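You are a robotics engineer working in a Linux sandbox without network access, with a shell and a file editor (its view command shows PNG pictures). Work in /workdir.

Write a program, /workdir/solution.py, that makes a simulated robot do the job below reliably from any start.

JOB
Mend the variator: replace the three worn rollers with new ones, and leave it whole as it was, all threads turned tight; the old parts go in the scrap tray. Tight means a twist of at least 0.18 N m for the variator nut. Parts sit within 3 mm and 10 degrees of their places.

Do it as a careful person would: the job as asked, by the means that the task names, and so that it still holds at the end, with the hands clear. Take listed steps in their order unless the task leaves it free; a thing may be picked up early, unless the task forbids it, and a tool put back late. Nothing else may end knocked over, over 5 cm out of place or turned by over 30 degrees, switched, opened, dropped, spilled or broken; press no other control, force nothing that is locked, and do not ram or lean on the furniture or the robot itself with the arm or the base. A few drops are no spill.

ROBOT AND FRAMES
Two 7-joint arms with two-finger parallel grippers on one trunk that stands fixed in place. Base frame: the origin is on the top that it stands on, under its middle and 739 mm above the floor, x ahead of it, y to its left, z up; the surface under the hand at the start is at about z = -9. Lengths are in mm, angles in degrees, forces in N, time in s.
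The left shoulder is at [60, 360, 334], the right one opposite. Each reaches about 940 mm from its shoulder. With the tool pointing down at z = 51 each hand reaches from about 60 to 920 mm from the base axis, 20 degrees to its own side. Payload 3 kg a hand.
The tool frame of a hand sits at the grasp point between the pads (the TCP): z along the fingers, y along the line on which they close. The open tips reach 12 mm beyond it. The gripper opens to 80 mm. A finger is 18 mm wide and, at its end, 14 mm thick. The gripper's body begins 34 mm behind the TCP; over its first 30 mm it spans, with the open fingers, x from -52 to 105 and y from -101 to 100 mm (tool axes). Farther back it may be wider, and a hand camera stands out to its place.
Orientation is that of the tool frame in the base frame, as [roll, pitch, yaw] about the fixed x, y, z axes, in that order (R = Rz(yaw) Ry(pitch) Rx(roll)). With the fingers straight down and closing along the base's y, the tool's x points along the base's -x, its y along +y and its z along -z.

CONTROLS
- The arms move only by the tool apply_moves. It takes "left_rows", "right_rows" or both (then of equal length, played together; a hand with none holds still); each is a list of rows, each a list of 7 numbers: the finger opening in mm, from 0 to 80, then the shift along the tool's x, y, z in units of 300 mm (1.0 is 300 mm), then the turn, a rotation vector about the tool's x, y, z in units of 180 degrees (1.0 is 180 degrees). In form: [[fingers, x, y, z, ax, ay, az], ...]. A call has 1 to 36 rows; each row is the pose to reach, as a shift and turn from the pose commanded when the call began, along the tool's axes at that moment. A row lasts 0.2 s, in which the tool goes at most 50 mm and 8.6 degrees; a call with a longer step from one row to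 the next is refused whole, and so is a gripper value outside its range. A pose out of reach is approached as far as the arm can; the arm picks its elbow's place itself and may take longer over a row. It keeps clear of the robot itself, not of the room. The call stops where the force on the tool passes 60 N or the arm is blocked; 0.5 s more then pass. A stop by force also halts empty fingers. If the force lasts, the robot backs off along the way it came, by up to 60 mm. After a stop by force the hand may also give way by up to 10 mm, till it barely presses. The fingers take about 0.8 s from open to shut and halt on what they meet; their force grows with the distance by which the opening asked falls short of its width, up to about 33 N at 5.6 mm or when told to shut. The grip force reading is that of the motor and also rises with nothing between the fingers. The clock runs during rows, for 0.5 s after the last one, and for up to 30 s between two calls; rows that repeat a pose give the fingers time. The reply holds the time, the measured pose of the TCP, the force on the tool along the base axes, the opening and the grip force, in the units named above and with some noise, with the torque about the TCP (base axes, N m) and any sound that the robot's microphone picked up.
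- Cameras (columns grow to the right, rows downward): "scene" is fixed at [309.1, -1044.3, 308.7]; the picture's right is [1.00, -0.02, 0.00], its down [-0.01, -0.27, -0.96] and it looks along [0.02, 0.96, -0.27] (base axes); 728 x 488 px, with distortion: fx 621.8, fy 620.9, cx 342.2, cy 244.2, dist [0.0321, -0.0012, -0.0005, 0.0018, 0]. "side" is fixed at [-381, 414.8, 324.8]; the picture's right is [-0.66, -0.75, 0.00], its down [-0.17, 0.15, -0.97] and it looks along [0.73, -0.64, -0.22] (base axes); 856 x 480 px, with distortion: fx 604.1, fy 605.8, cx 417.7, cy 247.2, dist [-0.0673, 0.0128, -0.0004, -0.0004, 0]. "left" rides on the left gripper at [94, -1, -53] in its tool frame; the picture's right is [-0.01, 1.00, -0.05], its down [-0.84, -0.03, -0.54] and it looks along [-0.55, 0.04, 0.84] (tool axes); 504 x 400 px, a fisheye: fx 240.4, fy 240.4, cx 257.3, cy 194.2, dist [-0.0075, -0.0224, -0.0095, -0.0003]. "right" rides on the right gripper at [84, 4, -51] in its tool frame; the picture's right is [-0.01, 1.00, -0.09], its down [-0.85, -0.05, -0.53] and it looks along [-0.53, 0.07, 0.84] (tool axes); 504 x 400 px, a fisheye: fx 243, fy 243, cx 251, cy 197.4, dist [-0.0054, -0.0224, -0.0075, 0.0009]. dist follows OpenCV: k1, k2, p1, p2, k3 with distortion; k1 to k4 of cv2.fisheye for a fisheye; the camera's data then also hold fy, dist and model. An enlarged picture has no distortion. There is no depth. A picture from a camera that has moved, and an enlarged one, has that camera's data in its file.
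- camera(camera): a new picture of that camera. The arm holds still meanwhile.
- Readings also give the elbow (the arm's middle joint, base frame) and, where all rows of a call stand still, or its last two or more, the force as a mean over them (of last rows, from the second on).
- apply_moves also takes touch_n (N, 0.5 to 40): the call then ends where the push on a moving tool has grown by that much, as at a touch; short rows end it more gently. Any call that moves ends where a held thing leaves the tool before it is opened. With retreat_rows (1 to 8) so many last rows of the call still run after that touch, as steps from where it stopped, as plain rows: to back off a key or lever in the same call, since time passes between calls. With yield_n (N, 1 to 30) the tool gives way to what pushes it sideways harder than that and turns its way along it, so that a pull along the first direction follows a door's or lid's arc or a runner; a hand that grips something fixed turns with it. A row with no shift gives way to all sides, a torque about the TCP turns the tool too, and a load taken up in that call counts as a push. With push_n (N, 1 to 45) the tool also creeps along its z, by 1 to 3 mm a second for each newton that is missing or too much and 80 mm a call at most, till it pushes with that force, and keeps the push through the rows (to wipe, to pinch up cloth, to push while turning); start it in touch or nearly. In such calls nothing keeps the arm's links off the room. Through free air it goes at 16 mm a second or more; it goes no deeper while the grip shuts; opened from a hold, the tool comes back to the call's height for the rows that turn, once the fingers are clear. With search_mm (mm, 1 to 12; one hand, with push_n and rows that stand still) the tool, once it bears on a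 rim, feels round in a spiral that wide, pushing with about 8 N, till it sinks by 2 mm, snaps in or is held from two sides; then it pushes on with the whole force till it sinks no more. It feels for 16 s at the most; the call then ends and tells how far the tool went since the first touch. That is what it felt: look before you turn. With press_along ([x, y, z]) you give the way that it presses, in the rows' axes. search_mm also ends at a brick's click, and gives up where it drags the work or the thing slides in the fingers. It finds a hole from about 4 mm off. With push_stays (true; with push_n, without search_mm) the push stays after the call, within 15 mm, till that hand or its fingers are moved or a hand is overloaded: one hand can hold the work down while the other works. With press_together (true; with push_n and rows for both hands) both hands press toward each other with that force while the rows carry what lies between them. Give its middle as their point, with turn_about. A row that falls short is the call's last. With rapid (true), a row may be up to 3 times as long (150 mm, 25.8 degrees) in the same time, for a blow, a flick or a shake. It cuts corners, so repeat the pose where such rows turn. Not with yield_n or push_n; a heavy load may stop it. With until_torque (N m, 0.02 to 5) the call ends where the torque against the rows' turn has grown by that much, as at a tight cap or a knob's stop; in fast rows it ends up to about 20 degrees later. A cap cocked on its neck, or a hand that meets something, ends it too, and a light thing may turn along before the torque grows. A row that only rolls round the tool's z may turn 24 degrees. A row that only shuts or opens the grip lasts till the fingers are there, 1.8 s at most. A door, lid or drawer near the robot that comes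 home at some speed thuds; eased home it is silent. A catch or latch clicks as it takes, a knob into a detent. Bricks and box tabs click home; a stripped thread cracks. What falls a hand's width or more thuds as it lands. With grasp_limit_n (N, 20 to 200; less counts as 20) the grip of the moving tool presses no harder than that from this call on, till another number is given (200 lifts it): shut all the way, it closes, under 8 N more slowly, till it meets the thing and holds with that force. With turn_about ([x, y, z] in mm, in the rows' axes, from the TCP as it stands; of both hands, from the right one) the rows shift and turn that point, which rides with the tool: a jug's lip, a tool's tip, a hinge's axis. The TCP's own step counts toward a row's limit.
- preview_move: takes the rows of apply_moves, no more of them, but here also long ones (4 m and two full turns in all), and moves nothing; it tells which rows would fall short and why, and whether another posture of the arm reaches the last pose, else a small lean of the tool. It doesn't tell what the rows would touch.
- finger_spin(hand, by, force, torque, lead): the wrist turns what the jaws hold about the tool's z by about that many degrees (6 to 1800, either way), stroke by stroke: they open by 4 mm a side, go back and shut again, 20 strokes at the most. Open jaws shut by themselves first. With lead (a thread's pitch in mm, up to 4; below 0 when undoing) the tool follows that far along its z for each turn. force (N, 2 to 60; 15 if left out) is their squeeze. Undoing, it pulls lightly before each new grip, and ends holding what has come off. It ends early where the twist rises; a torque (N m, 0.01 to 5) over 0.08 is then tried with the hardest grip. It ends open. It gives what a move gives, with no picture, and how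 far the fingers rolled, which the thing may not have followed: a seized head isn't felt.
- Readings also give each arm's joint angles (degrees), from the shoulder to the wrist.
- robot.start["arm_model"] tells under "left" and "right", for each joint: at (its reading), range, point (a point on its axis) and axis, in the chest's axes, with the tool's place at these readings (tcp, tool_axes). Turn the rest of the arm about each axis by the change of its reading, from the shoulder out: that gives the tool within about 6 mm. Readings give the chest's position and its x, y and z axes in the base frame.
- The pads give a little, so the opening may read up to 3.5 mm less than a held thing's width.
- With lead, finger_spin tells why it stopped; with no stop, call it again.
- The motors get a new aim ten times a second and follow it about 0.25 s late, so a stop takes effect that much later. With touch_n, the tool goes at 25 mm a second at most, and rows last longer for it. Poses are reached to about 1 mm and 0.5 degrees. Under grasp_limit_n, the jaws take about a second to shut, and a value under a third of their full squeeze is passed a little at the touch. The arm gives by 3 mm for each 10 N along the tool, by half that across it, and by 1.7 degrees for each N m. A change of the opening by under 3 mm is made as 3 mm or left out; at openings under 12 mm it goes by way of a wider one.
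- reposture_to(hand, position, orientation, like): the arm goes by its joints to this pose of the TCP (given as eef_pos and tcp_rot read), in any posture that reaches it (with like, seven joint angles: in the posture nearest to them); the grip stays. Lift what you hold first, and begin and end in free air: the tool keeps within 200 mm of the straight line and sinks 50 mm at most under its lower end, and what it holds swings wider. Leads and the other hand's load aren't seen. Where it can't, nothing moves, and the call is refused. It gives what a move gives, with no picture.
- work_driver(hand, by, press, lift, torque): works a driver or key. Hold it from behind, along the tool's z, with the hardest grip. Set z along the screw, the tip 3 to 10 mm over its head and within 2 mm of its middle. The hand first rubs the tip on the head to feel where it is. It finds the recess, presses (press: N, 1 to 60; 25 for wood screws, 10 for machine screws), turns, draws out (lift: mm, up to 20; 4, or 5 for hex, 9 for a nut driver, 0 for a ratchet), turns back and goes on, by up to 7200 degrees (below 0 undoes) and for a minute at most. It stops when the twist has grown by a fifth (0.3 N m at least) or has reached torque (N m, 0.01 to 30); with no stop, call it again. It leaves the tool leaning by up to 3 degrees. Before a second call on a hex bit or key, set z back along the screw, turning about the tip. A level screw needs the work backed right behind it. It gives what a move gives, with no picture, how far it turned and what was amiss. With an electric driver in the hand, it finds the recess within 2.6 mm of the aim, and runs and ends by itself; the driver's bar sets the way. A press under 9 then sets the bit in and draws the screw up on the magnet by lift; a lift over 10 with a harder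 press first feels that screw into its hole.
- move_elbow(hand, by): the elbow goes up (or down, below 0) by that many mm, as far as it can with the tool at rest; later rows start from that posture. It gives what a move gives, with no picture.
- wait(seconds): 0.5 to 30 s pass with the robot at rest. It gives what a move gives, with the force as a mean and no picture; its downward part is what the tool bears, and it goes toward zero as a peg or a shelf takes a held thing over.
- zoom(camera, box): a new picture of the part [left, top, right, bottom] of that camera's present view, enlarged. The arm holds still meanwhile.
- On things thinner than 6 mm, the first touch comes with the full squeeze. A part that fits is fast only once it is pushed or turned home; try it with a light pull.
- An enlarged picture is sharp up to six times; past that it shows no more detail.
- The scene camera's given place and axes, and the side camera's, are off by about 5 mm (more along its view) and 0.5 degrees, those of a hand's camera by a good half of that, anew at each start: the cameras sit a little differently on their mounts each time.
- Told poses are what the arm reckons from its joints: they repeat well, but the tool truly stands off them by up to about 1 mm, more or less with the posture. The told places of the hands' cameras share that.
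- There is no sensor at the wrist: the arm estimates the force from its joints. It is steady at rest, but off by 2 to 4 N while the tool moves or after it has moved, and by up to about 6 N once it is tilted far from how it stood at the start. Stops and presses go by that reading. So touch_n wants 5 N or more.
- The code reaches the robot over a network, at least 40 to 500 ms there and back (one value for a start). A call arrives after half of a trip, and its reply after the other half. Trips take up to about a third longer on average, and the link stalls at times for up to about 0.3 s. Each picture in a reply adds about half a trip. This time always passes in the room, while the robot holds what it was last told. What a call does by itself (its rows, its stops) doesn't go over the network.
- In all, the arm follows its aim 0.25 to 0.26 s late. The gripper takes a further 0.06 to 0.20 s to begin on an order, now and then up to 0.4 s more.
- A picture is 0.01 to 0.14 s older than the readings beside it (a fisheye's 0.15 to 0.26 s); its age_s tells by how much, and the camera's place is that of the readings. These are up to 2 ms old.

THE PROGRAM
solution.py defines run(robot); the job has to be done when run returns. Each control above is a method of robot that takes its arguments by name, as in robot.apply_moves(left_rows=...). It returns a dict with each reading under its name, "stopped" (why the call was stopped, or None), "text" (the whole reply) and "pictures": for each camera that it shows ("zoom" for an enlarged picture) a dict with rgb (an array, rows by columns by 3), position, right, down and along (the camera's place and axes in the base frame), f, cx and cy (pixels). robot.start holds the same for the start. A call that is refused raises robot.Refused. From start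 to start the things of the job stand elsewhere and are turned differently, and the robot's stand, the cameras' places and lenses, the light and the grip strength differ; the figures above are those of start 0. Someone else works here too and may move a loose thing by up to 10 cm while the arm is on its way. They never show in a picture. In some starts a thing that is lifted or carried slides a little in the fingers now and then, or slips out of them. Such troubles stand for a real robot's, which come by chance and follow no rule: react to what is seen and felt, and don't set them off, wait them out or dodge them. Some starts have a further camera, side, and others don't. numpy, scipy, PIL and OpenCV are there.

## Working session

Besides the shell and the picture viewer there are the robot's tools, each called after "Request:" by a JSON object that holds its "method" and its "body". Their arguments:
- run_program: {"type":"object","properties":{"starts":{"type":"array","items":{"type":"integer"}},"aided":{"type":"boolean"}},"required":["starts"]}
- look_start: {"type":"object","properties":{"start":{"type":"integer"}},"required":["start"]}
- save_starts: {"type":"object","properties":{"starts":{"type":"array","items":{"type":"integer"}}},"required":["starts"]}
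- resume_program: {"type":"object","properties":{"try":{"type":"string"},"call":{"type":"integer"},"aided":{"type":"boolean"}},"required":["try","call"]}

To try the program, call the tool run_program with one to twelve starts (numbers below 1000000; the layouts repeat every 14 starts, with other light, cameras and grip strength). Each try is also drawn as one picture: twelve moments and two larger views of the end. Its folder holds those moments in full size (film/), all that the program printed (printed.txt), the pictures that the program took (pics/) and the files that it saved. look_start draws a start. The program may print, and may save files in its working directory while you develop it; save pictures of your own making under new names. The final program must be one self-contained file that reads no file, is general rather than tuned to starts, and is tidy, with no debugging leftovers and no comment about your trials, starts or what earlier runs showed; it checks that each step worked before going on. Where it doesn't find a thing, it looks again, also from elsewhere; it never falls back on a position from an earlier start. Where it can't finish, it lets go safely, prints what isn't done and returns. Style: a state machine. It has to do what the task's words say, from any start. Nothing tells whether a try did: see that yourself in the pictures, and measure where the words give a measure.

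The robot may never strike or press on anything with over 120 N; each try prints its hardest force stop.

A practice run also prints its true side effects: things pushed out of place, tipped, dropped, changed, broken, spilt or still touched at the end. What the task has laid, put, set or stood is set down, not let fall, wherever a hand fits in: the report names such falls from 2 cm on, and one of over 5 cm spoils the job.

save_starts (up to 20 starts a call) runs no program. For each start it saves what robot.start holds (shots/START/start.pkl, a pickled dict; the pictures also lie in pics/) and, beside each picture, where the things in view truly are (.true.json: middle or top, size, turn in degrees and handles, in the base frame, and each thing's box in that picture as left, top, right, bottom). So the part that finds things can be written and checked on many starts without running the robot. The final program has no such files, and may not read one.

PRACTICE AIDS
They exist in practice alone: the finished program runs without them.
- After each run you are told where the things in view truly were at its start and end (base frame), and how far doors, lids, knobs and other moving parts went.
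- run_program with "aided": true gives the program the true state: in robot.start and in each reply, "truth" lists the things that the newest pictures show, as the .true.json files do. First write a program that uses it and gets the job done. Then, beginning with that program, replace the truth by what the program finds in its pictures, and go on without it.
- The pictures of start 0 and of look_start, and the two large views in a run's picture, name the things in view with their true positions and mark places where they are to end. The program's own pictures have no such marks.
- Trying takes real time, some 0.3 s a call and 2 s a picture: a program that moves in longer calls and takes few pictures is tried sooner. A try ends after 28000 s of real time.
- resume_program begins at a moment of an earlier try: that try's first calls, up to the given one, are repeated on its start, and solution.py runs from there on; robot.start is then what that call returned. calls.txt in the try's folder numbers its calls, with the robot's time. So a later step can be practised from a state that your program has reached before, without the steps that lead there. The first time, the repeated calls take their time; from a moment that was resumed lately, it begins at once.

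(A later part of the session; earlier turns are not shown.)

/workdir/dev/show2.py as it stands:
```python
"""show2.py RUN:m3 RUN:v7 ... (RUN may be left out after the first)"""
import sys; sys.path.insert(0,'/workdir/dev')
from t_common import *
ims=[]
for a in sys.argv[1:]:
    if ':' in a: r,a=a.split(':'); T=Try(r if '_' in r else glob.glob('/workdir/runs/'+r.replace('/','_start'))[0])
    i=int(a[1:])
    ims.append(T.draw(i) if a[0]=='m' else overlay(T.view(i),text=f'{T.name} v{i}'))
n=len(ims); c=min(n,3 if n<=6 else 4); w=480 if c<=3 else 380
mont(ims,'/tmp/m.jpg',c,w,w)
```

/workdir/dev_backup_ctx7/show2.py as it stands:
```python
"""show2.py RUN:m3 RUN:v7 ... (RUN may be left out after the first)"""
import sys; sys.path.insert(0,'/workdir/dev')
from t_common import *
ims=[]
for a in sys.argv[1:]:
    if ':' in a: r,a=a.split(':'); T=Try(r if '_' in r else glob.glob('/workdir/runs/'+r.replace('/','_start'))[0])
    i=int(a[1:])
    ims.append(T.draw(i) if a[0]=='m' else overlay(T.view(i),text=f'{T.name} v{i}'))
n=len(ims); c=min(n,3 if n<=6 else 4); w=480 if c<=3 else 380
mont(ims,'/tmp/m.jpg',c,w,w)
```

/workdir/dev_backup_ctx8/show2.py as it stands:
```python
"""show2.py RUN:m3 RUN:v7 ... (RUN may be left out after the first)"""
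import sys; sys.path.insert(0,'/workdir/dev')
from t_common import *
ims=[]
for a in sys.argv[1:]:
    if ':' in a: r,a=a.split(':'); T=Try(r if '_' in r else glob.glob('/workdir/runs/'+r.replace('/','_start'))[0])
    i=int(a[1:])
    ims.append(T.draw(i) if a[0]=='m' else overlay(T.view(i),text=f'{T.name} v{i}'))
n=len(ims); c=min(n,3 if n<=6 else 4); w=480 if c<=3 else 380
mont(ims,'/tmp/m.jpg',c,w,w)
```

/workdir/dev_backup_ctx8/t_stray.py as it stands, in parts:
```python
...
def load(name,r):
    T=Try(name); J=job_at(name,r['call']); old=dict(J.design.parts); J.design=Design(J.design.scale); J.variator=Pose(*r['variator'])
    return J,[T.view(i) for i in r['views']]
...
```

Request:
{"method": "run_program", "body": {"starts": [1000,1001,1002,1003,1004,1005,1006,1007,1008,1009,1010,1011]}}

```text
start 1000: the program ran to its end; ended at 946 s after 610 calls; force stops 0; side effects: none; picture: runs/038_start1000/film.png
truly, at the start (base frame, mm): variator pulley middle [221.0, -147.0, 38.0], turned -124.0 degrees; cream roller middle [231.0, 233.0, 10.0], turned -160.0 degrees; cream roller middle [243.0, 274.0, 10.0], turned -177.0 degrees; cream roller middle [254.0, 162.0, 10.0], turned 176.0 degrees; ramp plate middle [221.0, -147.0, 51.0], turned -124.0 degrees; starter gear middle [221.0, -147.0, 64.0], turned -124.0 degrees; thick washer middle [221.0, -147.0, 70.0], turned -124.0 degrees; variator nut middle [221.0, -147.0, 80.0], turned 135.0 degrees; scrap tray top [386.0, -321.0, -5.0], turned -85.0 degrees; variator leaflet middle [616.0, -42.0, 128.0], turned -89.0 degrees; black rag middle [522.0, 231.0, 8.0], its own corners [[575.0, 275.0, 4.0], [529.0, 263.0, -8.0], [556.0, 240.0, 16.0], [569.0, 226.0, -8.0]], 23%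 lying open; red towel middle [607.0, -418.0, 12.0], its own corners [[620.0, -418.0, -8.0], [499.0, -370.0, -5.0], [579.0, -489.0, -4.0], [678.0, -425.0, -8.0]], 20% lying open; blue roller board middle [334.0, 199.0, 1.0], turned -84.0 degrees; scrap tray middle [386.0, -321.0, 9.0], turned -85.0 degrees; blue work t-shirt middle [429.0, 457.0, 35.0], its own corners (two of the hem, then the upper outer ends) [[411.0, 550.0, -5.0], [448.0, 449.0, -7.0], [292.0, 523.0, 3.0], [480.0, 532.0, -7.0]], the middle of its top edge [409.0, 344.0, -4.0], 12% lying open
truly, at the end (base frame, mm): variator pulley middle [222.0, -152.0, 38.0], turned -123.0 degrees; cream roller middle [204.0, -179.0, 36.0], turned -123.0 degrees; cream roller middle [239.0, -125.0, 36.0], turned -123.0 degrees; cream roller middle [254.0, -154.0, 36.0], turned -3.0 degrees; cream roller middle [190.0, -150.0, 36.0], turned -3.0 degrees; cream roller middle [207.0, -124.0, 36.0], turned 117.0 degrees; cream roller middle [236.0, -181.0, 36.0], turned 117.0 degrees; ramp plate middle [222.0, -152.0, 51.0], turned -124.0 degrees; starter gear middle [222.0, -152.0, 64.0], turned -126.0 degrees; thick washer middle [222.0, -152.0, 70.0], turned -132.0 degrees; variator nut middle [222.0, -152.0, 77.0], turned -75.0 degrees; worn roller middle [373.0, -305.0, 5.0], turned 115.0 degrees; worn roller middle [385.0, -324.0, 5.0], turned 115.0 degrees; worn roller middle [393.0, -348.0, 5.0], turned 116.0 degrees; scrap tray top [386.0, -322.0, -5.0], turned -85.0 degrees; scrap tray middle [386.0, -322.0, 9.0], turned -85.0 degrees
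FETCH: the new roller is not to be had where it was seen
Done: the variator is mended.

start 1001: the program ran to its end; ended at 950 s after 647 calls; force stops 0; side effects: none; picture: runs/038_start1001/film.png
truly, at the start (base frame, mm): variator pulley middle [217.0, -245.0, 40.0], turned -72.0 degrees; cream roller middle [200.0, 210.0, 13.0], turned -175.0 degrees; cream roller middle [210.0, 148.0, 13.0], turned 177.0 degrees; cream roller middle [208.0, 117.0, 13.0], turned -174.0 degrees; ramp plate middle [217.0, -245.0, 52.0], turned -72.0 degrees; starter gear middle [217.0, -245.0, 65.0], turned -72.0 degrees; thick washer middle [217.0, -245.0, 71.0], turned -72.0 degrees; variator nut middle [217.0, -245.0, 78.0], turned -72.0 degrees; scrap tray top [404.0, -445.0, -1.0], turned -87.0 degrees; variator leaflet middle [606.0, -99.0, 136.0], turned -85.0 degrees; scrap tray middle [404.0, -445.0, 13.0], turned -87.0 degrees; red towel middle [666.0, -436.0, 15.0], its own corners [[679.0, -435.0, -4.0], [553.0, -401.0, -2.0], [645.0, -510.0, -1.0], [737.0, -435.0, -4.0]], 20% lying open; black rag middle [510.0, 200.0, 12.0], its own corners [[558.0, 250.0, 7.0], [515.0, 232.0, -4.0], [544.0, 213.0, 19.0], [558.0, 200.0, -4.0]], 23% lying open
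truly, at the end (base frame, mm): variator pulley middle [222.0, -245.0, 40.0], turned -71.0 degrees; cream roller middle [232.0, -274.0, 38.0], turned 109.0 degrees; cream roller middle [252.0, -250.0, 38.0], turned -11.0 degrees; cream roller middle [192.0, -239.0, 38.0], turned -11.0 degrees; cream roller middle [212.0, -216.0, 38.0], turned 109.0 degrees; cream roller middle [242.0, -222.0, 38.0], turned -131.0 degrees; cream roller middle [202.0, -268.0, 38.0], turned -131.0 degrees; ramp plate middle [222.0, -245.0, 52.0], turned -71.0 degrees; starter gear middle [222.0, -245.0, 65.0], turned -71.0 degrees; thick washer middle [222.0, -245.0, 71.0], turned -76.0 degrees; variator nut middle [222.0, -245.0, 78.0], turned -22.0 degrees; worn roller middle [380.0, -408.0, 9.0], turned 113.0 degrees; worn roller middle [418.0, -405.0, 9.0], turned 113.0 degrees; worn roller middle [388.0, -437.0, 9.0], turned 113.0 degrees; scrap tray top [405.0, -445.0, -1.0], turned -87.0 degrees; variator leaflet middle [606.0, -99.0, 136.0], turned -85.0 degrees
TIGHTEN: the nut is not tight yet
Done: the variator is mended.

start 1002: the program ran to its end; ended at 1058 s after 654 calls; force stops 0; side effects: none; picture: runs/038_start1002/film.png
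truly, at the start (base frame, mm): variator pulley middle [326.0, -196.0, 43.0], turned -60.0 degrees; cream roller middle [167.0, 126.0, 16.0], turned -175.0 degrees; cream roller middle [180.0, 178.0, 16.0], turned -174.0 degrees; cream roller middle [168.0, 95.0, 16.0], turned -162.0 degrees; ramp plate middle [326.0, -196.0, 56.0], turned -60.0 degrees; starter gear middle [326.0, -196.0, 68.0], turned -60.0 degrees; thick washer middle [326.0, -196.0, 74.0], turned -60.0 degrees; variator nut middle [326.0, -196.0, 81.0], turned -60.0 degrees; scrap tray top [292.0, -402.0, 3.0], turned -108.0 degrees; variator leaflet middle [580.0, -157.0, 139.0], turned -83.0 degrees; red towel middle [580.0, -494.0, 19.0], its own corners [[593.0, -495.0, 0.0], [472.0, -447.0, 2.0], [551.0, -566.0, 3.0], [651.0, -502.0, 0.0]], 20% lying open; black rag middle [498.0, 155.0, 16.0], its own corners [[551.0, 199.0, 11.0], [505.0, 186.0, -1.0], [532.0, 164.0, 23.0], [545.0, 149.0, -1.0]], 23% lying open; scrap tray middle [292.0, -402.0, 18.0], turned -108.0 degrees; blue roller board middle [266.0, 112.0, 8.0], turned -84.0 degrees
truly, at the end (base frame, mm): variator pulley middle [328.0, -196.0, 43.0], turned -60.0 degrees; cream roller middle [312.0, -223.0, 41.0], turned 60.0 degrees; cream roller middle [358.0, -196.0, 42.0], turned 180.0 degrees; cream roller middle [312.0, -169.0, 42.0], turned -60.0 degrees; ramp plate middle [328.0, -196.0, 56.0], turned -60.0 degrees; starter gear middle [328.0, -196.0, 68.0], turned -60.0 degrees; thick washer middle [328.0, -196.0, 74.0], turned -61.0 degrees; variator nut middle [328.0, -196.0, 81.0], turned -15.0 degrees; worn roller middle [279.0, -386.0, 13.0], turned 108.0 degrees; worn roller middle [286.0, -408.0, 13.0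], turned 108.0 degrees; worn roller middle [276.0, -362.0, 12.0], turned 107.0 degrees; scrap tray top [289.0, -402.0, 3.0], turned -107.0 degrees; variator leaflet middle [580.0, -157.0, 139.0], turned -83.0 degrees; scrap tray middle [289.0, -402.0, 18.0], turned -107.0 degrees; blue roller board middle [266.0, 112.0, 8.0], turned -84.0 degrees; black rag middle [498.0, 155.0, 16.0], its own corners [[551.0, 199.0, 11.0], [505.0, 186.0, -1.0], [532.0, 164.0, 23.0], [545.0, 149.0, -1.0]], 23% lying open
FETCH: the nut is not to be had where it was seen
Done: the variator is mended.

start 1003: the program ran to its end; ended at 917 s after 568 calls; force stops 0; side effects: none; picture: runs/038_start1003/film.png
truly, at the start (base frame, mm): variator pulley middle [188.0, -124.0, 39.0], turned -43.0 degrees; cream roller middle [211.0, -146.0, 38.0], turned -43.0 degrees; cream roller middle [247.0, 219.0, 12.0], turned -171.0 degrees; cream roller middle [239.0, 267.0, 12.0], turned -171.0 degrees; cream roller middle [254.0, 172.0, 12.0], turned -171.0 degrees; ramp plate middle [188.0, -124.0, 53.0], turned -43.0 degrees; starter gear middle [188.0, -124.0, 65.0], turned -43.0 degrees; thick washer middle [188.0, -124.0, 72.0], turned -43.0 degrees; variator nut middle [188.0, -124.0, 79.0], turned 46.0 degrees; worn roller middle [219.0, -115.0, 38.0], turned 17.0 degrees; scrap tray top [337.0, -337.0, -3.0], turned -99.0 degrees; black rag middle [531.0, 229.0, 10.0], its own corners [[586.0, 271.0, 6.0], [541.0, 260.0, -6.0], [566.0, 237.0, 17.0], [578.0, 221.0, -6.0]], 23% lying open; variator leaflet middle [632.0, -96.0, 129.0], turned -87.0 degrees; red towel middle [583.0, -423.0, 14.0], its own corners [[596.0, -424.0, -6.0], [477.0, -370.0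, -3.0], [551.0, -493.0, -3.0], [653.0, -434.0, -6.0]], 20% lying open; scrap tray middle [337.0, -337.0, 10.0], turned -99.0 degrees; blue roller board middle [332.0, 204.0, 3.0], turned -81.0 degrees
truly, at the end (base frame, mm): variator pulley middle [193.0, -117.0, 39.0], turned -43.0 degrees; cream roller middle [216.0, -139.0, 38.0], turned -43.0 degrees; cream roller middle [170.0, -96.0, 38.0], turned -43.0 degrees; cream roller middle [201.0, -87.0, 38.0], turned 77.0 degrees; cream roller middle [187.0, -148.0, 38.0], turned 77.0 degrees; cream roller middle [163.0, -127.0, 38.0], turned -163.0 degrees; cream roller middle [223.0, -108.0, 38.0], turned -163.0 degrees; ramp plate middle [193.0, -117.0, 53.0], turned -43.0 degrees; starter gear middle [193.0, -117.0, 65.0], turned -43.0 degrees; thick washer middle [193.0, -117.0, 72.0], turned -44.0 degrees; variator nut middle [193.0, -117.0, 79.0], turned -162.0 degrees; worn roller middle [326.0, -321.0, 7.0], turned 111.0 degrees; worn roller middle [318.0, -368.0, 7.0], turned 151.0 degrees; worn roller middle [339.0, -362.0, 7.0], turned 112.0 degrees; scrap tray top [336.0, -338.0, -3.0], turned -99.0 degrees; scrap tray middle [336.0, -338.0, 10.0], turned -99.0 degrees
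Done: the variator is mended.

start 1004: the program ran to its end; ended at 795 s after 565 calls; force stops 0; side effects: none; picture: runs/038_start1004/film.png
truly, at the start (base frame, mm): variator pulley middle [354.0, -174.0, 42.0], turned -92.0 degrees; cream roller middle [148.0, 78.0, 16.0], turned -168.0 degrees; cream roller middle [113.0, 121.0, 16.0], turned -155.0 degrees; cream roller middle [161.0, 33.0, 16.0], turned -164.0 degrees; ramp plate middle [354.0, -174.0, 55.0], turned -92.0 degrees; starter gear middle [354.0, -174.0, 67.0], turned -92.0 degrees; thick washer middle [354.0, -174.0, 74.0], turned -92.0 degrees; variator nut middle [354.0, -174.0, 84.0], turned -149.0 degrees; scrap tray top [390.0, -431.0, 2.0], turned -55.0 degrees; variator leaflet middle [624.0, -130.0, 135.0], turned -75.0 degrees; black rag middle [467.0, 138.0, 15.0], its own corners [[513.0, 189.0, 10.0], [470.0, 171.0, -2.0], [500.0, 152.0, 22.0], [515.0, 139.0, -2.0]], 23% lying open; scrap tray middle [390.0, -431.0, 17.0], turned -55.0 degrees; red towel middle [639.0, -493.0, 18.0], its own corners [[653.0, -491.0, -1.0], [526.0, -461.0, 1.0], [621.0, -567.0, 2.0], [711.0, -490.0, -1.0]], 20% lying open
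truly, at the end (base frame, mm): variator pulley middle [357.0, -173.0, 42.0], turned -95.0 degrees; cream roller middle [354.0, -204.0, 41.0], turned -95.0 degrees; cream roller middle [360.0, -143.0, 41.0], turned -95.0 degrees; cream roller middle [385.0, -161.0, 41.0], turned 25.0 degrees; cream roller middle [330.0, -187.0, 41.0], turned -155.0 degrees; cream roller middle [333.0, -156.0, 41.0], turned 145.0 degrees; cream roller middle [383.0, -191.0, 41.0], turned 145.0 degrees; ramp plate middle [358.0, -174.0, 55.0], turned -96.0 degrees; starter gear middle [357.0, -174.0, 67.0], turned -106.0 degrees; thick washer middle [357.0, -173.0, 74.0], turned -111.0 degrees; variator nut middle [357.0, -173.0, 81.0], turned -14.0 degrees; worn roller middle [378.0, -426.0, 12.0], turned 112.0 degrees; worn roller middle [369.0, -404.0, 12.0], turned 113.0 degrees; worn roller middle [389.0, -453.0, 12.0], turned 112.0 degrees; scrap tray top [391.0, -432.0, 2.0], turned -55.0 degrees; variator leaflet middle [624.0, -130.0, 135.0], turned -75.0 degrees
Done: the variator is mended.

start 1005: the program ran to its end; ended at 889 s after 567 calls; force stops 0; side effects: none; picture: runs/038_start1005/film.png
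truly, at the start (base frame, mm): variator pulley middle [160.0, -135.0, 40.0], turned -87.0 degrees; cream roller middle [212.0, 229.0, 13.0], turned -175.0 degrees; cream roller middle [216.0, 182.0, 13.0], turned -175.0 degrees; cream roller middle [201.0, 138.0, 13.0], turned -170.0 degrees; ramp plate middle [160.0, -135.0, 53.0], turned -87.0 degrees; starter gear middle [160.0, -135.0, 65.0], turned -87.0 degrees; thick washer middle [160.0, -135.0, 72.0], turned -87.0 degrees; variator nut middle [160.0, -135.0, 81.0], turned 43.0 degrees; scrap tray top [355.0, -344.0, -1.0], turned -91.0 degrees; variator leaflet middle [589.0, -73.0, 132.0], turned -88.0 degrees; red towel middle [639.0, -439.0, 15.0], its own corners [[652.0, -439.0, -4.0], [530.0, -393.0, -2.0], [611.0, -510.0, -1.0], [710.0, -444.0, -4.0]], 20% lying open; scrap tray middle [355.0, -344.0, 12.0], turned -91.0 degrees; black rag middle [543.0, 209.0, 12.0], its own corners [[595.0, 254.0, 7.0], [550.0, 240.0, -5.0], [577.0, 218.0, 19.0], [591.0, 204.0, -5.0]], 23% lying open; blue roller board middle [298.0, 162.0, 4.0], turned -85.0 degrees
truly, at the end (base frame, mm): variator pulley middle [158.0, -137.0, 40.0], turned -87.0 degrees; cream roller middle [160.0, -167.0, 38.0], turned -87.0 degrees; cream roller middle [132.0, -153.0, 38.0], turned 33.0 degrees; cream roller middle [184.0, -119.0, 38.0], turned 33.0 degrees; cream roller middle [156.0, -105.0, 38.0], turned -87.0 degrees; cream roller middle [130.0, -123.0, 38.0], turned 153.0 degrees; cream roller middle [186.0, -150.0, 38.0], turned 153.0 degrees; ramp plate middle [158.0, -137.0, 53.0], turned -87.0 degrees; starter gear middle [158.0, -137.0, 65.0], turned -87.0 degrees; thick washer middle [158.0, -137.0, 72.0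], turned -86.0 degrees; variator nut middle [158.0, -137.0, 78.0], turned 17.0 degrees; worn roller middle [356.0, -348.0, 8.0], turned 113.0 degrees; worn roller middle [343.0, -327.0, 8.0], turned 113.0 degrees; worn roller middle [365.0, -374.0, 8.0], turned 113.0 degrees; scrap tray top [355.0, -344.0, -1.0], turned -91.0 degrees; scrap tray middle [355.0, -344.0, 12.0], turned -91.0 degrees
Done: the variator is mended.

start 1006: the program ran to its end; ended at 1016 s after 637 calls; force stops 0; side effects: none; picture: runs/038_start1006/film.png
truly, at the start (base frame, mm): variator pulley middle [280.0, -88.0, 42.0], turned -117.0 degrees; cream roller middle [240.0, 260.0, 16.0], turned 166.0 degrees; cream roller middle [229.0, 215.0, 16.0], turned -10.0 degrees; cream roller middle [251.0, 305.0, 16.0], turned 166.0 degrees; ramp plate middle [280.0, -88.0, 55.0], turned -117.0 degrees; starter gear middle [280.0, -88.0, 67.0], turned -117.0 degrees; thick washer middle [280.0, -88.0, 74.0], turned -117.0 degrees; variator nut middle [280.0, -88.0, 83.0], turned 170.0 degrees; scrap tray top [324.0, -326.0, 2.0], turned -64.0 degrees; variator leaflet middle [603.0, -18.0, 122.0], turned -94.0 degrees; red towel middle [568.0, -367.0, 18.0], its own corners [[581.0, -369.0, -1.0], [465.0, -310.0, 1.0], [533.0, -436.0, 2.0], [638.0, -381.0, -1.0]], 20% lying open; black rag middle [544.0, 287.0, 15.0], its own corners [[600.0, 326.0, 10.0], [554.0, 317.0, -1.0], [579.0, 293.0, 22.0], [590.0, 277.0, -1.0]], 23% lying open; scrap tray middle [324.0, -326.0, 15.0], turned -64.0 degrees
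truly, at the end (base frame, mm): variator pulley middle [280.0, -88.0, 42.0], turned -117.0 degrees; cream roller middle [266.0, -115.0, 41.0], turned -117.0 degrees; cream roller middle [297.0, -114.0, 41.0], turned -57.0 degrees; cream roller middle [294.0, -61.0, 41.0], turned -117.0 degrees; cream roller middle [311.0, -86.0, 41.0], turned 1.0 degrees; cream roller middle [264.0, -62.0, 41.0], turned 122.0 degrees; cream roller middle [249.0, -89.0, 41.0], turned 3.0 degrees; ramp plate middle [280.0, -88.0, 55.0], turned -118.0 degrees; starter gear middle [280.0, -88.0, 67.0], turned -120.0 degrees; thick washer middle [281.0, -88.0, 74.0], turned -170.0 degrees; variator nut middle [280.0, -88.0, 80.0], turned -4.0 degrees; worn roller middle [323.0, -360.0, 11.0], turned 111.0 degrees; worn roller middle [323.0, -333.0, 11.0], turned 111.0 degrees; worn roller middle [313.0, -310.0, 11.0], turned 110.0 degrees; scrap tray top [324.0, -326.0, 2.0], turned -64.0 degrees; scrap tray middle [324.0, -326.0, 15.0], turned -64.0 degrees
TIGHTEN: the nut is not tight yet
Done: the variator is mended.

start 1007: the program ran to its end; ended at 822 s after 569 calls; force stops 0; side effects: none; picture: runs/038_start1007/film.png
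truly, at the start (base frame, mm): variator pulley middle [368.0, -235.0, 42.0], turned -79.0 degrees; cream roller middle [212.0, 188.0, 15.0], turned -154.0 degrees; cream roller middle [243.0, 132.0, 15.0], turned -161.0 degrees; cream roller middle [213.0, 221.0, 15.0], turned -161.0 degrees; ramp plate middle [368.0, -235.0, 55.0], turned -79.0 degrees; starter gear middle [368.0, -235.0, 67.0], turned -79.0 degrees; thick washer middle [368.0, -235.0, 74.0], turned -79.0 degrees; variator nut middle [368.0, -235.0, 82.0], turned -123.0 degrees; scrap tray top [405.0, -405.0, 1.0], turned -87.0 degrees; variator leaflet middle [639.0, -66.0, 123.0], turned -74.0 degrees; scrap tray middle [405.0, -405.0, 14.0], turned -87.0 degrees; black rag middle [492.0, 210.0, 14.0], its own corners [[541.0, 259.0, 10.0], [497.0, 241.0, -2.0], [526.0, 222.0, 21.0], [540.0, 209.0, -2.0]], 23% lying open; blue roller board middle [312.0, 175.0, 7.0], turned -71.0 degrees; red towel middle [645.0, -427.0, 18.0], its own corners [[658.0, -426.0, -2.0], [532.0, -391.0, 1.0], [624.0, -501.0, 1.0], [716.0, -427.0, -2.0]], 20% lying open
truly, at the end (base frame, mm): variator pulley middle [370.0, -234.0, 42.0], turned -79.0 degrees; cream roller middle [376.0, -265.0, 41.0], turned -79.0 degrees; cream roller middle [399.0, -244.0, 41.0], turned -19.0 degrees; cream roller middle [340.0, -224.0, 41.0], turned -19.0 degrees; cream roller middle [364.0, -203.0, 41.0], turned 101.0 degrees; cream roller middle [393.0, -214.0, 41.0], turned -139.0 degrees; cream roller middle [347.0, -254.0, 41.0], turned 41.0 degrees; ramp plate middle [370.0, -234.0, 55.0], turned -79.0 degrees; starter gear middle [370.0, -234.0, 67.0], turned -80.0 degrees; thick washer middle [370.0, -234.0,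 74.0], turned -82.0 degrees; variator nut middle [370.0, -234.0, 80.0], turned -117.0 degrees; worn roller middle [385.0, -364.0, 11.0], turned 114.0 degrees; worn roller middle [390.0, -390.0, 11.0], turned 114.0 degrees; worn roller middle [425.0, -377.0, 11.0], turned 114.0 degrees; scrap tray top [405.0, -405.0, 1.0], turned -87.0 degrees; variator leaflet middle [639.0, -66.0, 123.0], turned -74.0 degrees
Done: the variator is mended.

start 1008: the program ran to its end; ended at 908 s after 603 calls; force stops 0; side effects: none; picture: runs/038_start1008/film.png
truly, at the start (base frame, mm): variator pulley middle [221.0, -129.0, 37.0], turned -48.0 degrees; cream roller middle [242.0, -152.0, 35.0], turned -48.0 degrees; cream roller middle [243.0, 121.0, 9.0], turned -177.0 degrees; cream roller middle [227.0, 211.0, 9.0], turned -3.0 degrees; cream roller middle [228.0, 159.0, 9.0], turned -160.0 degrees; ramp plate middle [221.0, -129.0, 50.0], turned -48.0 degrees; starter gear middle [221.0, -129.0, 63.0], turned -48.0 degrees; thick washer middle [221.0, -129.0, 69.0], turned -48.0 degrees; variator nut middle [221.0, -129.0, 76.0], turned -48.0 degrees; worn roller middle [199.0, -105.0, 35.0], turned 132.0 degrees; scrap tray top [370.0, -458.0, -6.0], turned -103.0 degrees; variator leaflet middle [610.0, -95.0, 118.0], turned -78.0 degrees; black rag middle [530.0, 188.0, 8.0], its own corners [[580.0, 234.0, 3.0], [536.0, 219.0, -9.0], [564.0, 198.0, 15.0], [577.0, 185.0, -9.0]], 23% lying open; red towel middle [646.0, -456.0, 11.0], its own corners [[659.0, -456.0, -8.0], [536.0, -414.0, -6.0], [621.0, -529.0, -5.0], [717.0, -460.0, -9.0]], 20% lying open; scrap tray middle [370.0, -458.0, 7.0], turned -103.0 degrees; blue roller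 board middle [329.0, 138.0, 0.0], turned -76.0 degrees
truly, at the end (base frame, mm): variator pulley middle [221.0, -130.0, 37.0], turned -47.0 degrees; cream roller middle [252.0, -123.0, 35.0], turned -167.0 degrees; cream roller middle [211.0, -160.0, 35.0], turned -107.0 degrees; cream roller middle [199.0, -106.0, 35.0], turned -47.0 degrees; ramp plate middle [221.0, -130.0, 50.0], turned -48.0 degrees; starter gear middle [221.0, -130.0, 63.0], turned -71.0 degrees; thick washer middle [221.0, -130.0, 69.0], turned -149.0 degrees; variator nut middle [221.0, -130.0, 76.0], turned 79.0 degrees; worn roller middle [396.0, -425.0, 4.0], turned 111.0 degrees; worn roller middle [364.0, -452.0, 4.0], turned 110.0 degrees; worn roller middle [356.0, -419.0, 4.0], turned 111.0 degrees; scrap tray top [370.0, -459.0, -6.0], turned -103.0 degrees; variator leaflet middle [610.0, -95.0, 118.0], turned -78.0 degrees; blue roller board middle [329.0, 138.0, 0.0], turned -76.0 degrees; scrap tray middle [370.0, -459.0, 7.0], turned -103.0 degrees; black rag middle [530.0, 188.0, 8.0], its own corners [[580.0, 234.0, 3.0], [536.0, 219.0, -9.0], [564.0, 198.0, 15.0], [577.0, 185.0, -9.0]], 23% lying open
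FETCH: the gear is not to be had where it was seen
Done: the variator is mended.

start 1009: the program ran to its end; ended at 823 s after 579 calls; force stops 0; side effects: none; picture: runs/038_start1009/film.png
truly, at the start (base frame, mm): variator pulley middle [376.0, -170.0, 39.0], turned -26.0 degrees; cream roller middle [191.0, 128.0, 11.0], turned -161.0 degrees; cream roller middle [196.0, 174.0, 11.0], turned -170.0 degrees; cream roller middle [208.0, 76.0, 11.0], turned -162.0 degrees; ramp plate middle [376.0, -170.0, 51.0], turned -26.0 degrees; starter gear middle [376.0, -170.0, 64.0], turned -26.0 degrees; thick washer middle [376.0, -170.0, 70.0], turned -26.0 degrees; variator nut middle [376.0, -170.0, 77.0], turned -26.0 degrees; scrap tray top [379.0, -419.0, -2.0], turned -98.0 degrees; variator leaflet middle [591.0, -102.0, 136.0], turned -80.0 degrees; scrap tray middle [379.0, -419.0, 12.0], turned -98.0 degrees; red towel middle [636.0, -443.0, 14.0], its own corners [[649.0, -442.0, -5.0], [524.0, -407.0, -3.0], [615.0, -517.0, -2.0], [708.0, -443.0, -5.0]], 20% lying open; black rag middle [485.0, 193.0, 11.0], its own corners [[533.0, 243.0, 6.0], [490.0, 225.0, -6.0], [519.0, 206.0, 18.0], [533.0, 193.0, -6.0]], 23% lying open; blue roller board middle [278.0, 119.0, 3.0], turned -72.0 degrees
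truly, at the end (base frame, mm): variator pulley middle [375.0, -170.0, 39.0], turned -26.0 degrees; cream roller middle [403.0, -184.0, 37.0], turned -26.0 degrees; cream roller middle [347.0, -157.0, 37.0], turned -26.0 degrees; cream roller middle [373.0, -140.0, 37.0], turned 94.0 degrees; cream roller middle [349.0, -188.0, 37.0], turned 34.0 degrees; cream roller middle [401.0, -153.0, 37.0], turned -146.0 degrees; cream roller middle [377.0, -202.0, 37.0], turned -86.0 degrees; ramp plate middle [375.0, -170.0, 51.0], turned -26.0 degrees; starter gear middle [375.0, -171.0, 64.0], turned -26.0 degrees; thick washer middle [375.0, -170.0, 70.0], turned -27.0 degrees; variator nut middle [375.0, -170.0, 77.0], turned -31.0 degrees; worn roller middle [394.0, -388.0, 8.0], turned 112.0 degrees; worn roller middle [360.0, -403.0, 8.0], turned 112.0 degrees; worn roller middle [355.0, -377.0, 8.0], turned 112.0 degrees; scrap tray top [379.0, -420.0, -2.0], turned -98.0 degrees; variator leaflet middle [591.0, -102.0, 136.0], turned -80.0 degrees
LAY_DOWN: the left arm was held up
The plate was dropped.
Done: the variator is mended.

start 1010: the program ran to its end; ended at 1405 s after 767 calls; force stops 0; side effects: none; picture: runs/038_start1010/film.png
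truly, at the start (base frame, mm): variator pulley middle [303.0, -273.0, 37.0], turned -140.0 degrees; cream roller middle [280.0, -293.0, 36.0], turned -140.0 degrees; cream roller middle [247.0, 66.0, 10.0], turned -173.0 degrees; cream roller middle [249.0, 37.0, 10.0], turned -163.0 degrees; cream roller middle [242.0, 112.0, 10.0], turned -173.0 degrees; ramp plate middle [303.0, -273.0, 50.0], turned -140.0 degrees; starter gear middle [303.0, -273.0, 62.0], turned -140.0 degrees; thick washer middle [303.0, -273.0, 69.0], turned -140.0 degrees; variator nut middle [303.0, -273.0, 75.0], turned -140.0 degrees; worn roller middle [309.0, -304.0, 36.0], turned -80.0 degrees; scrap tray top [380.0, -498.0, -4.0], turned -93.0 degrees; scrap tray middle [380.0, -498.0, 9.0], turned -93.0 degrees; red towel middle [595.0, -585.0, 13.0], its own corners [[608.0, -586.0, -6.0], [491.0, -529.0, -4.0], [561.0, -654.0, -3.0], [665.0, -597.0, -7.0]], 20% lying open; black rag middle [564.0, 69.0, 10.0], its own corners [[620.0, 109.0, 5.0], [574.0, 100.0, -7.0], [599.0, 75.0, 17.0], [611.0, 60.0, -7.0]], 23% lying open; variator leaflet middle [586.0, -221.0, 134.0], turned -86.0 degrees; blue roller board middle [329.0, 47.0, 2.0], turned -83.0 degrees
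truly, at the end (base frame, mm): variator pulley middle [303.0, -277.0, 37.0], turned -139.0 degrees; cream roller middle [279.0, -297.0, 36.0], turned -139.0 degrees; cream roller middle [308.0, -307.0, 36.0], turned 101.0 degrees; cream roller middle [297.0, -247.0, 36.0], turned 101.0 degrees; cream roller middle [273.0, -266.0, 36.0], turned -19.0 degrees; ramp plate middle [303.0, -277.0, 50.0], turned -140.0 degrees; starter gear middle [303.0, -277.0, 62.0], turned -111.0 degrees; thick washer middle [303.0, -277.0, 69.0], turned -151.0 degrees; variator nut middle [303.0, -277.0, 75.0], turned 76.0 degrees; worn roller middle [346.0, -546.0, 6.0], turned 139.0 degrees; worn roller middle [354.0, -469.0, 6.0], turned 113.0 degrees; worn roller middle [384.0, -477.0, 6.0], turned 109.0 degrees; scrap tray top [380.0, -498.0, -4.0], turned -92.0 degrees; blue roller board middle [329.0, 48.0, 2.0], turned -83.0 degrees; variator leaflet middle [586.0, -221.0, 134.0], turned -86.0 degrees; black rag middle [564.0, 69.0, 10.0], its own corners [[620.0, 109.0, 5.0], [574.0, 100.0, -7.0], [599.0, 75.0, 17.0], [611.0, 60.0, -7.0]], 23% lying open
PUT_ON: the left arm was held up
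The gear was dropped.
FETCH: the fingers met something beside the gear
TIGHTEN: the nut is not tight yet
Done: the variator is mended.

start 1011: the program ran to its end; ended at 847 s after 576 calls; force stops 0; side effects: none; picture: runs/038_start1011/film.png
truly, at the start (base frame, mm): variator pulley middle [310.0, -182.0, 44.0], turned -120.0 degrees; cream roller middle [293.0, -210.0, 42.0], turned -120.0 degrees; cream roller middle [217.0, 185.0, 15.0], turned -162.0 degrees; cream roller middle [201.0, 215.0, 15.0], turned -177.0 degrees; cream roller middle [205.0, 116.0, 15.0], turned -177.0 degrees; ramp plate middle [310.0, -182.0, 57.0], turned -120.0 degrees; starter gear middle [310.0, -182.0, 70.0], turned -120.0 degrees; thick washer middle [310.0, -182.0, 77.0], turned -120.0 degrees; variator nut middle [310.0, -182.0, 84.0], turned -120.0 degrees; scrap tray top [384.0, -371.0, 1.0], turned -70.0 degrees; scrap tray middle [384.0, -371.0, 15.0], turned -70.0 degrees; variator leaflet middle [592.0, -65.0, 131.0], turned -84.0 degrees; red towel middle [618.0, -441.0, 17.0], its own corners [[632.0, -441.0, -3.0], [508.0, -400.0, 0.0], [594.0, -514.0, 1.0], [690.0, -444.0, -3.0]], 20% lying open; black rag middle [498.0, 202.0, 13.0], its own corners [[549.0, 249.0, 9.0], [504.0, 234.0, -3.0], [532.0, 213.0, 20.0], [546.0, 199.0, -3.0]], 23% lying open
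truly, at the end (base frame, mm): variator pulley middle [311.0, -177.0, 44.0], turned -121.0 degrees; cream roller middle [294.0, -205.0, 42.0], turned -121.0 degrees; cream roller middle [278.0, -176.0, 42.0], turned -1.0 degrees; cream roller middle [343.0, -177.0, 42.0], turned -1.0 degrees; cream roller middle [327.0, -149.0, 42.0], turned -121.0 degrees; cream roller middle [295.0, -148.0, 42.0], turned 119.0 degrees; cream roller middle [327.0, -205.0, 42.0], turned 119.0 degrees; ramp plate middle [311.0, -177.0, 57.0], turned -122.0 degrees; starter gear middle [311.0, -177.0, 70.0], turned -136.0 degrees; thick washer middle [311.0, -176.0, 77.0], turned -146.0 degrees; variator nut middle [311.0, -177.0, 84.0], turned -97.0 degrees; worn roller middle [372.0, -357.0, 11.0], turned 113.0 degrees; worn roller middle [380.0, -377.0, 11.0], turned 114.0 degrees; worn roller middle [369.0, -414.0, 11.0], turned 113.0 degrees; scrap tray top [384.0, -372.0, 1.0], turned -70.0 degrees; scrap tray middle [384.0, -372.0, 15.0], turned -70.0 degrees
Done: the variator is mended.
```

```bash
cd /workdir; ls runs/038_start1010 runs/038_start1010/film | head -40; tail -25 runs/038_start1004/calls.txt | cut -c1-220
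```

```text
runs/038_start1010:
calls.txt
film
film.png
pics
printed.txt
solution.py

runs/038_start1010/film:
00_0s.png
01_47s.png
02_84s.png
03_142s.png
04_213s.png
05_336s.png
06_471s.png
07_691s.png
08_808s.png
09_996s.png
10_1164s.png
11_1405s.png
541 774.0 s apply_moves
542 775.0 s apply_moves
543 776.0 s apply_moves
544 777.0 s apply_moves
545 778.0 s apply_moves
546 779.0 s apply_moves
547 780.0 s apply_moves
548 781.0 s apply_moves
549 782.0 s apply_moves
550 782.9 s apply_moves
551 783.9 s apply_moves
552 785.3 s apply_moves
553 786.5 s apply_moves
554 786.6 s preview_move
555 788.4 s apply_moves
556 788.5 s zoom
557 788.9 s zoom
558 790.0 s apply_moves
559 790.0 s preview_move
560 791.0 s apply_moves
561 792.0 s apply_moves
562 792.1 s preview_move
563 793.1 s apply_moves
564 793.2 s preview_move
565 794.6 s apply_moves
```

```bash
cd /workdir && python3 dev/show2.py 035/137:v122 v125 v133 v136
```

```text
(no output)
```

View /tmp/m.jpg

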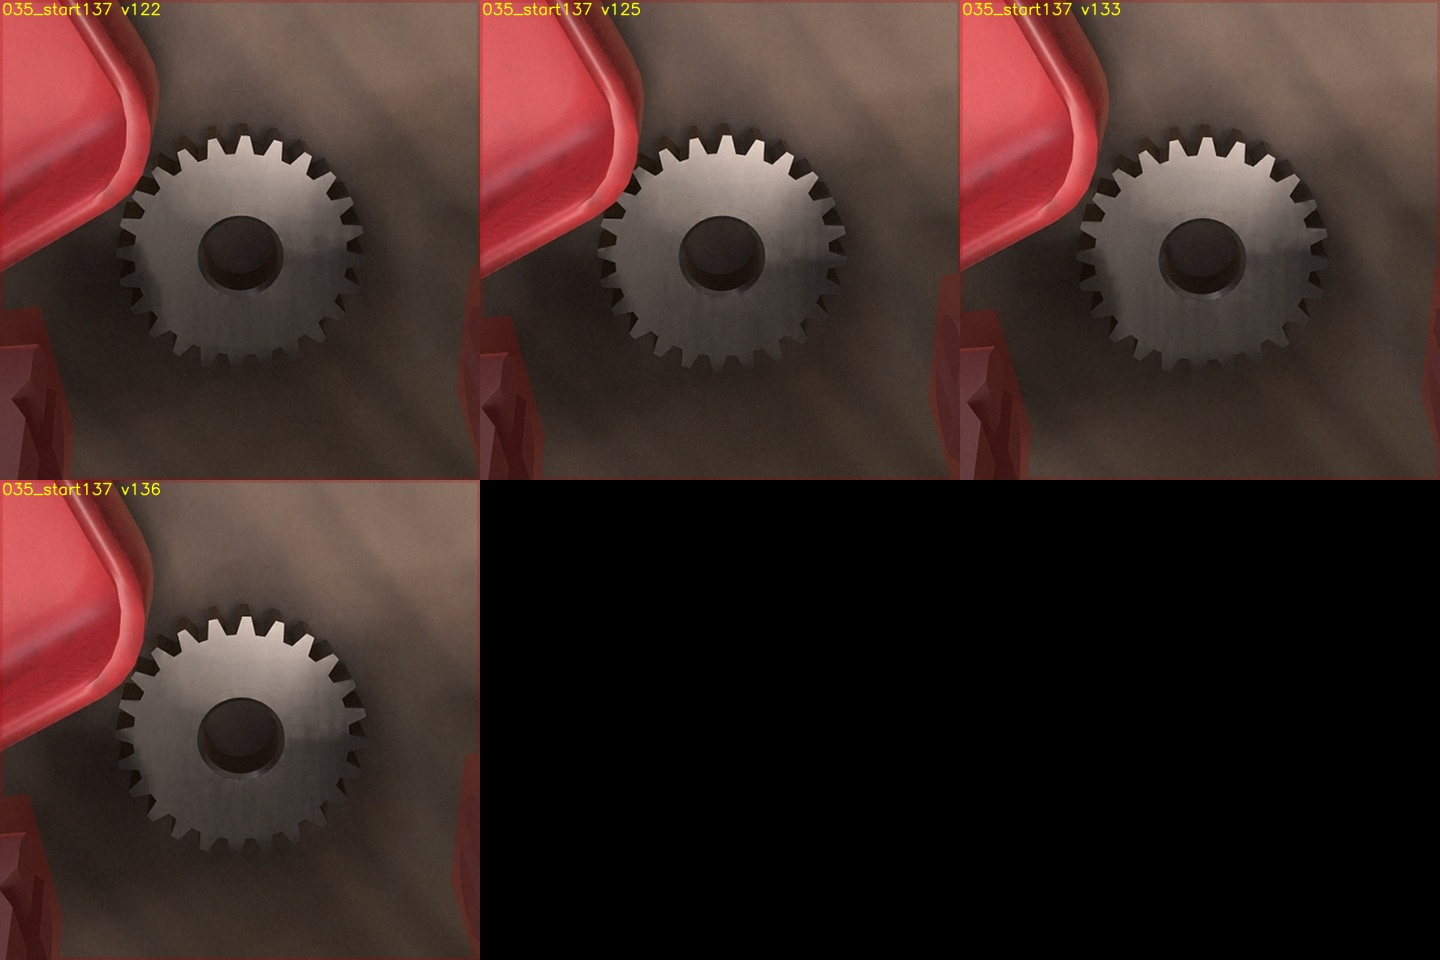

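```bash
cd /workdir && cat > /tmp/t4.py <<'E'
import glob,json,os,sys,cv2,numpy as np
ims=[]
for run in sys.argv[1:]:
    fs=sorted([f for f in glob.glob(f'/workdir/runs/{run}/pics/*zoom*.png')],key=lambda f:int(os.path.basename(f).split('_')[0]))
    cams=[json.load(open(f[:-4]+'.json')) for f in fs]
    z=np.array([c['position'][2] for c in cams]); P=np.array([c['position'] for c in cams])
    # seat_roller takes two pictures from one leaning pose (camera high); the inspection follows
    idx=[i for i in range(2,len(fs)) if np.linalg.norm(P[i-1]-P[i-2])<1 and 205<z[i-1]<235 and z[i]<200]
    im=cv2.resize(cv2.imread(fs[idx[-1]]),(520,520)); cv2.putText(im,run,(4,24),0,0.8,(0,255,255),2); ims.append(im)
cv2.imwrite('/tmp/m.jpg',np.hstack(ims))
E
python3 /tmp/t4.py 038_start1002 038_start1008 038_start1010
```

```text
(no output)
```

View /tmp/m.jpg

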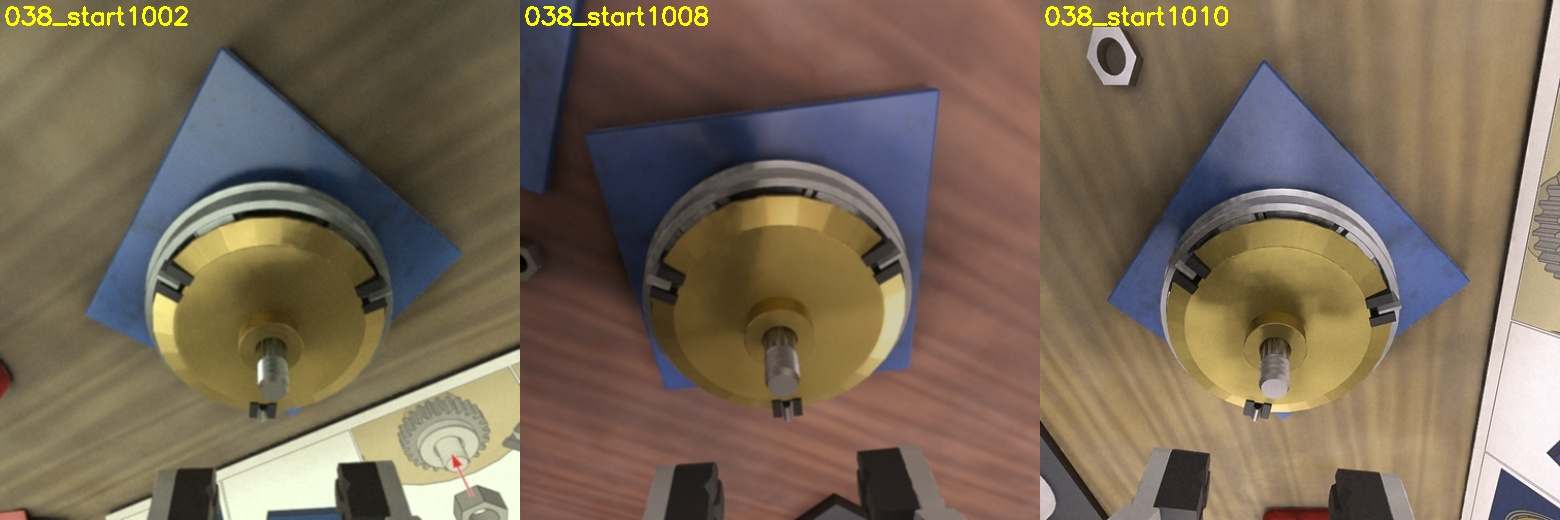

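```bash
cd /workdir && sed -i 's/fs\[idx\[-1\]\]/fs[idx[-2]]/' /tmp/t4.py && python3 /tmp/t4.py 038_start1002 038_start1008 038_start1010
```

```text
(no output)
```

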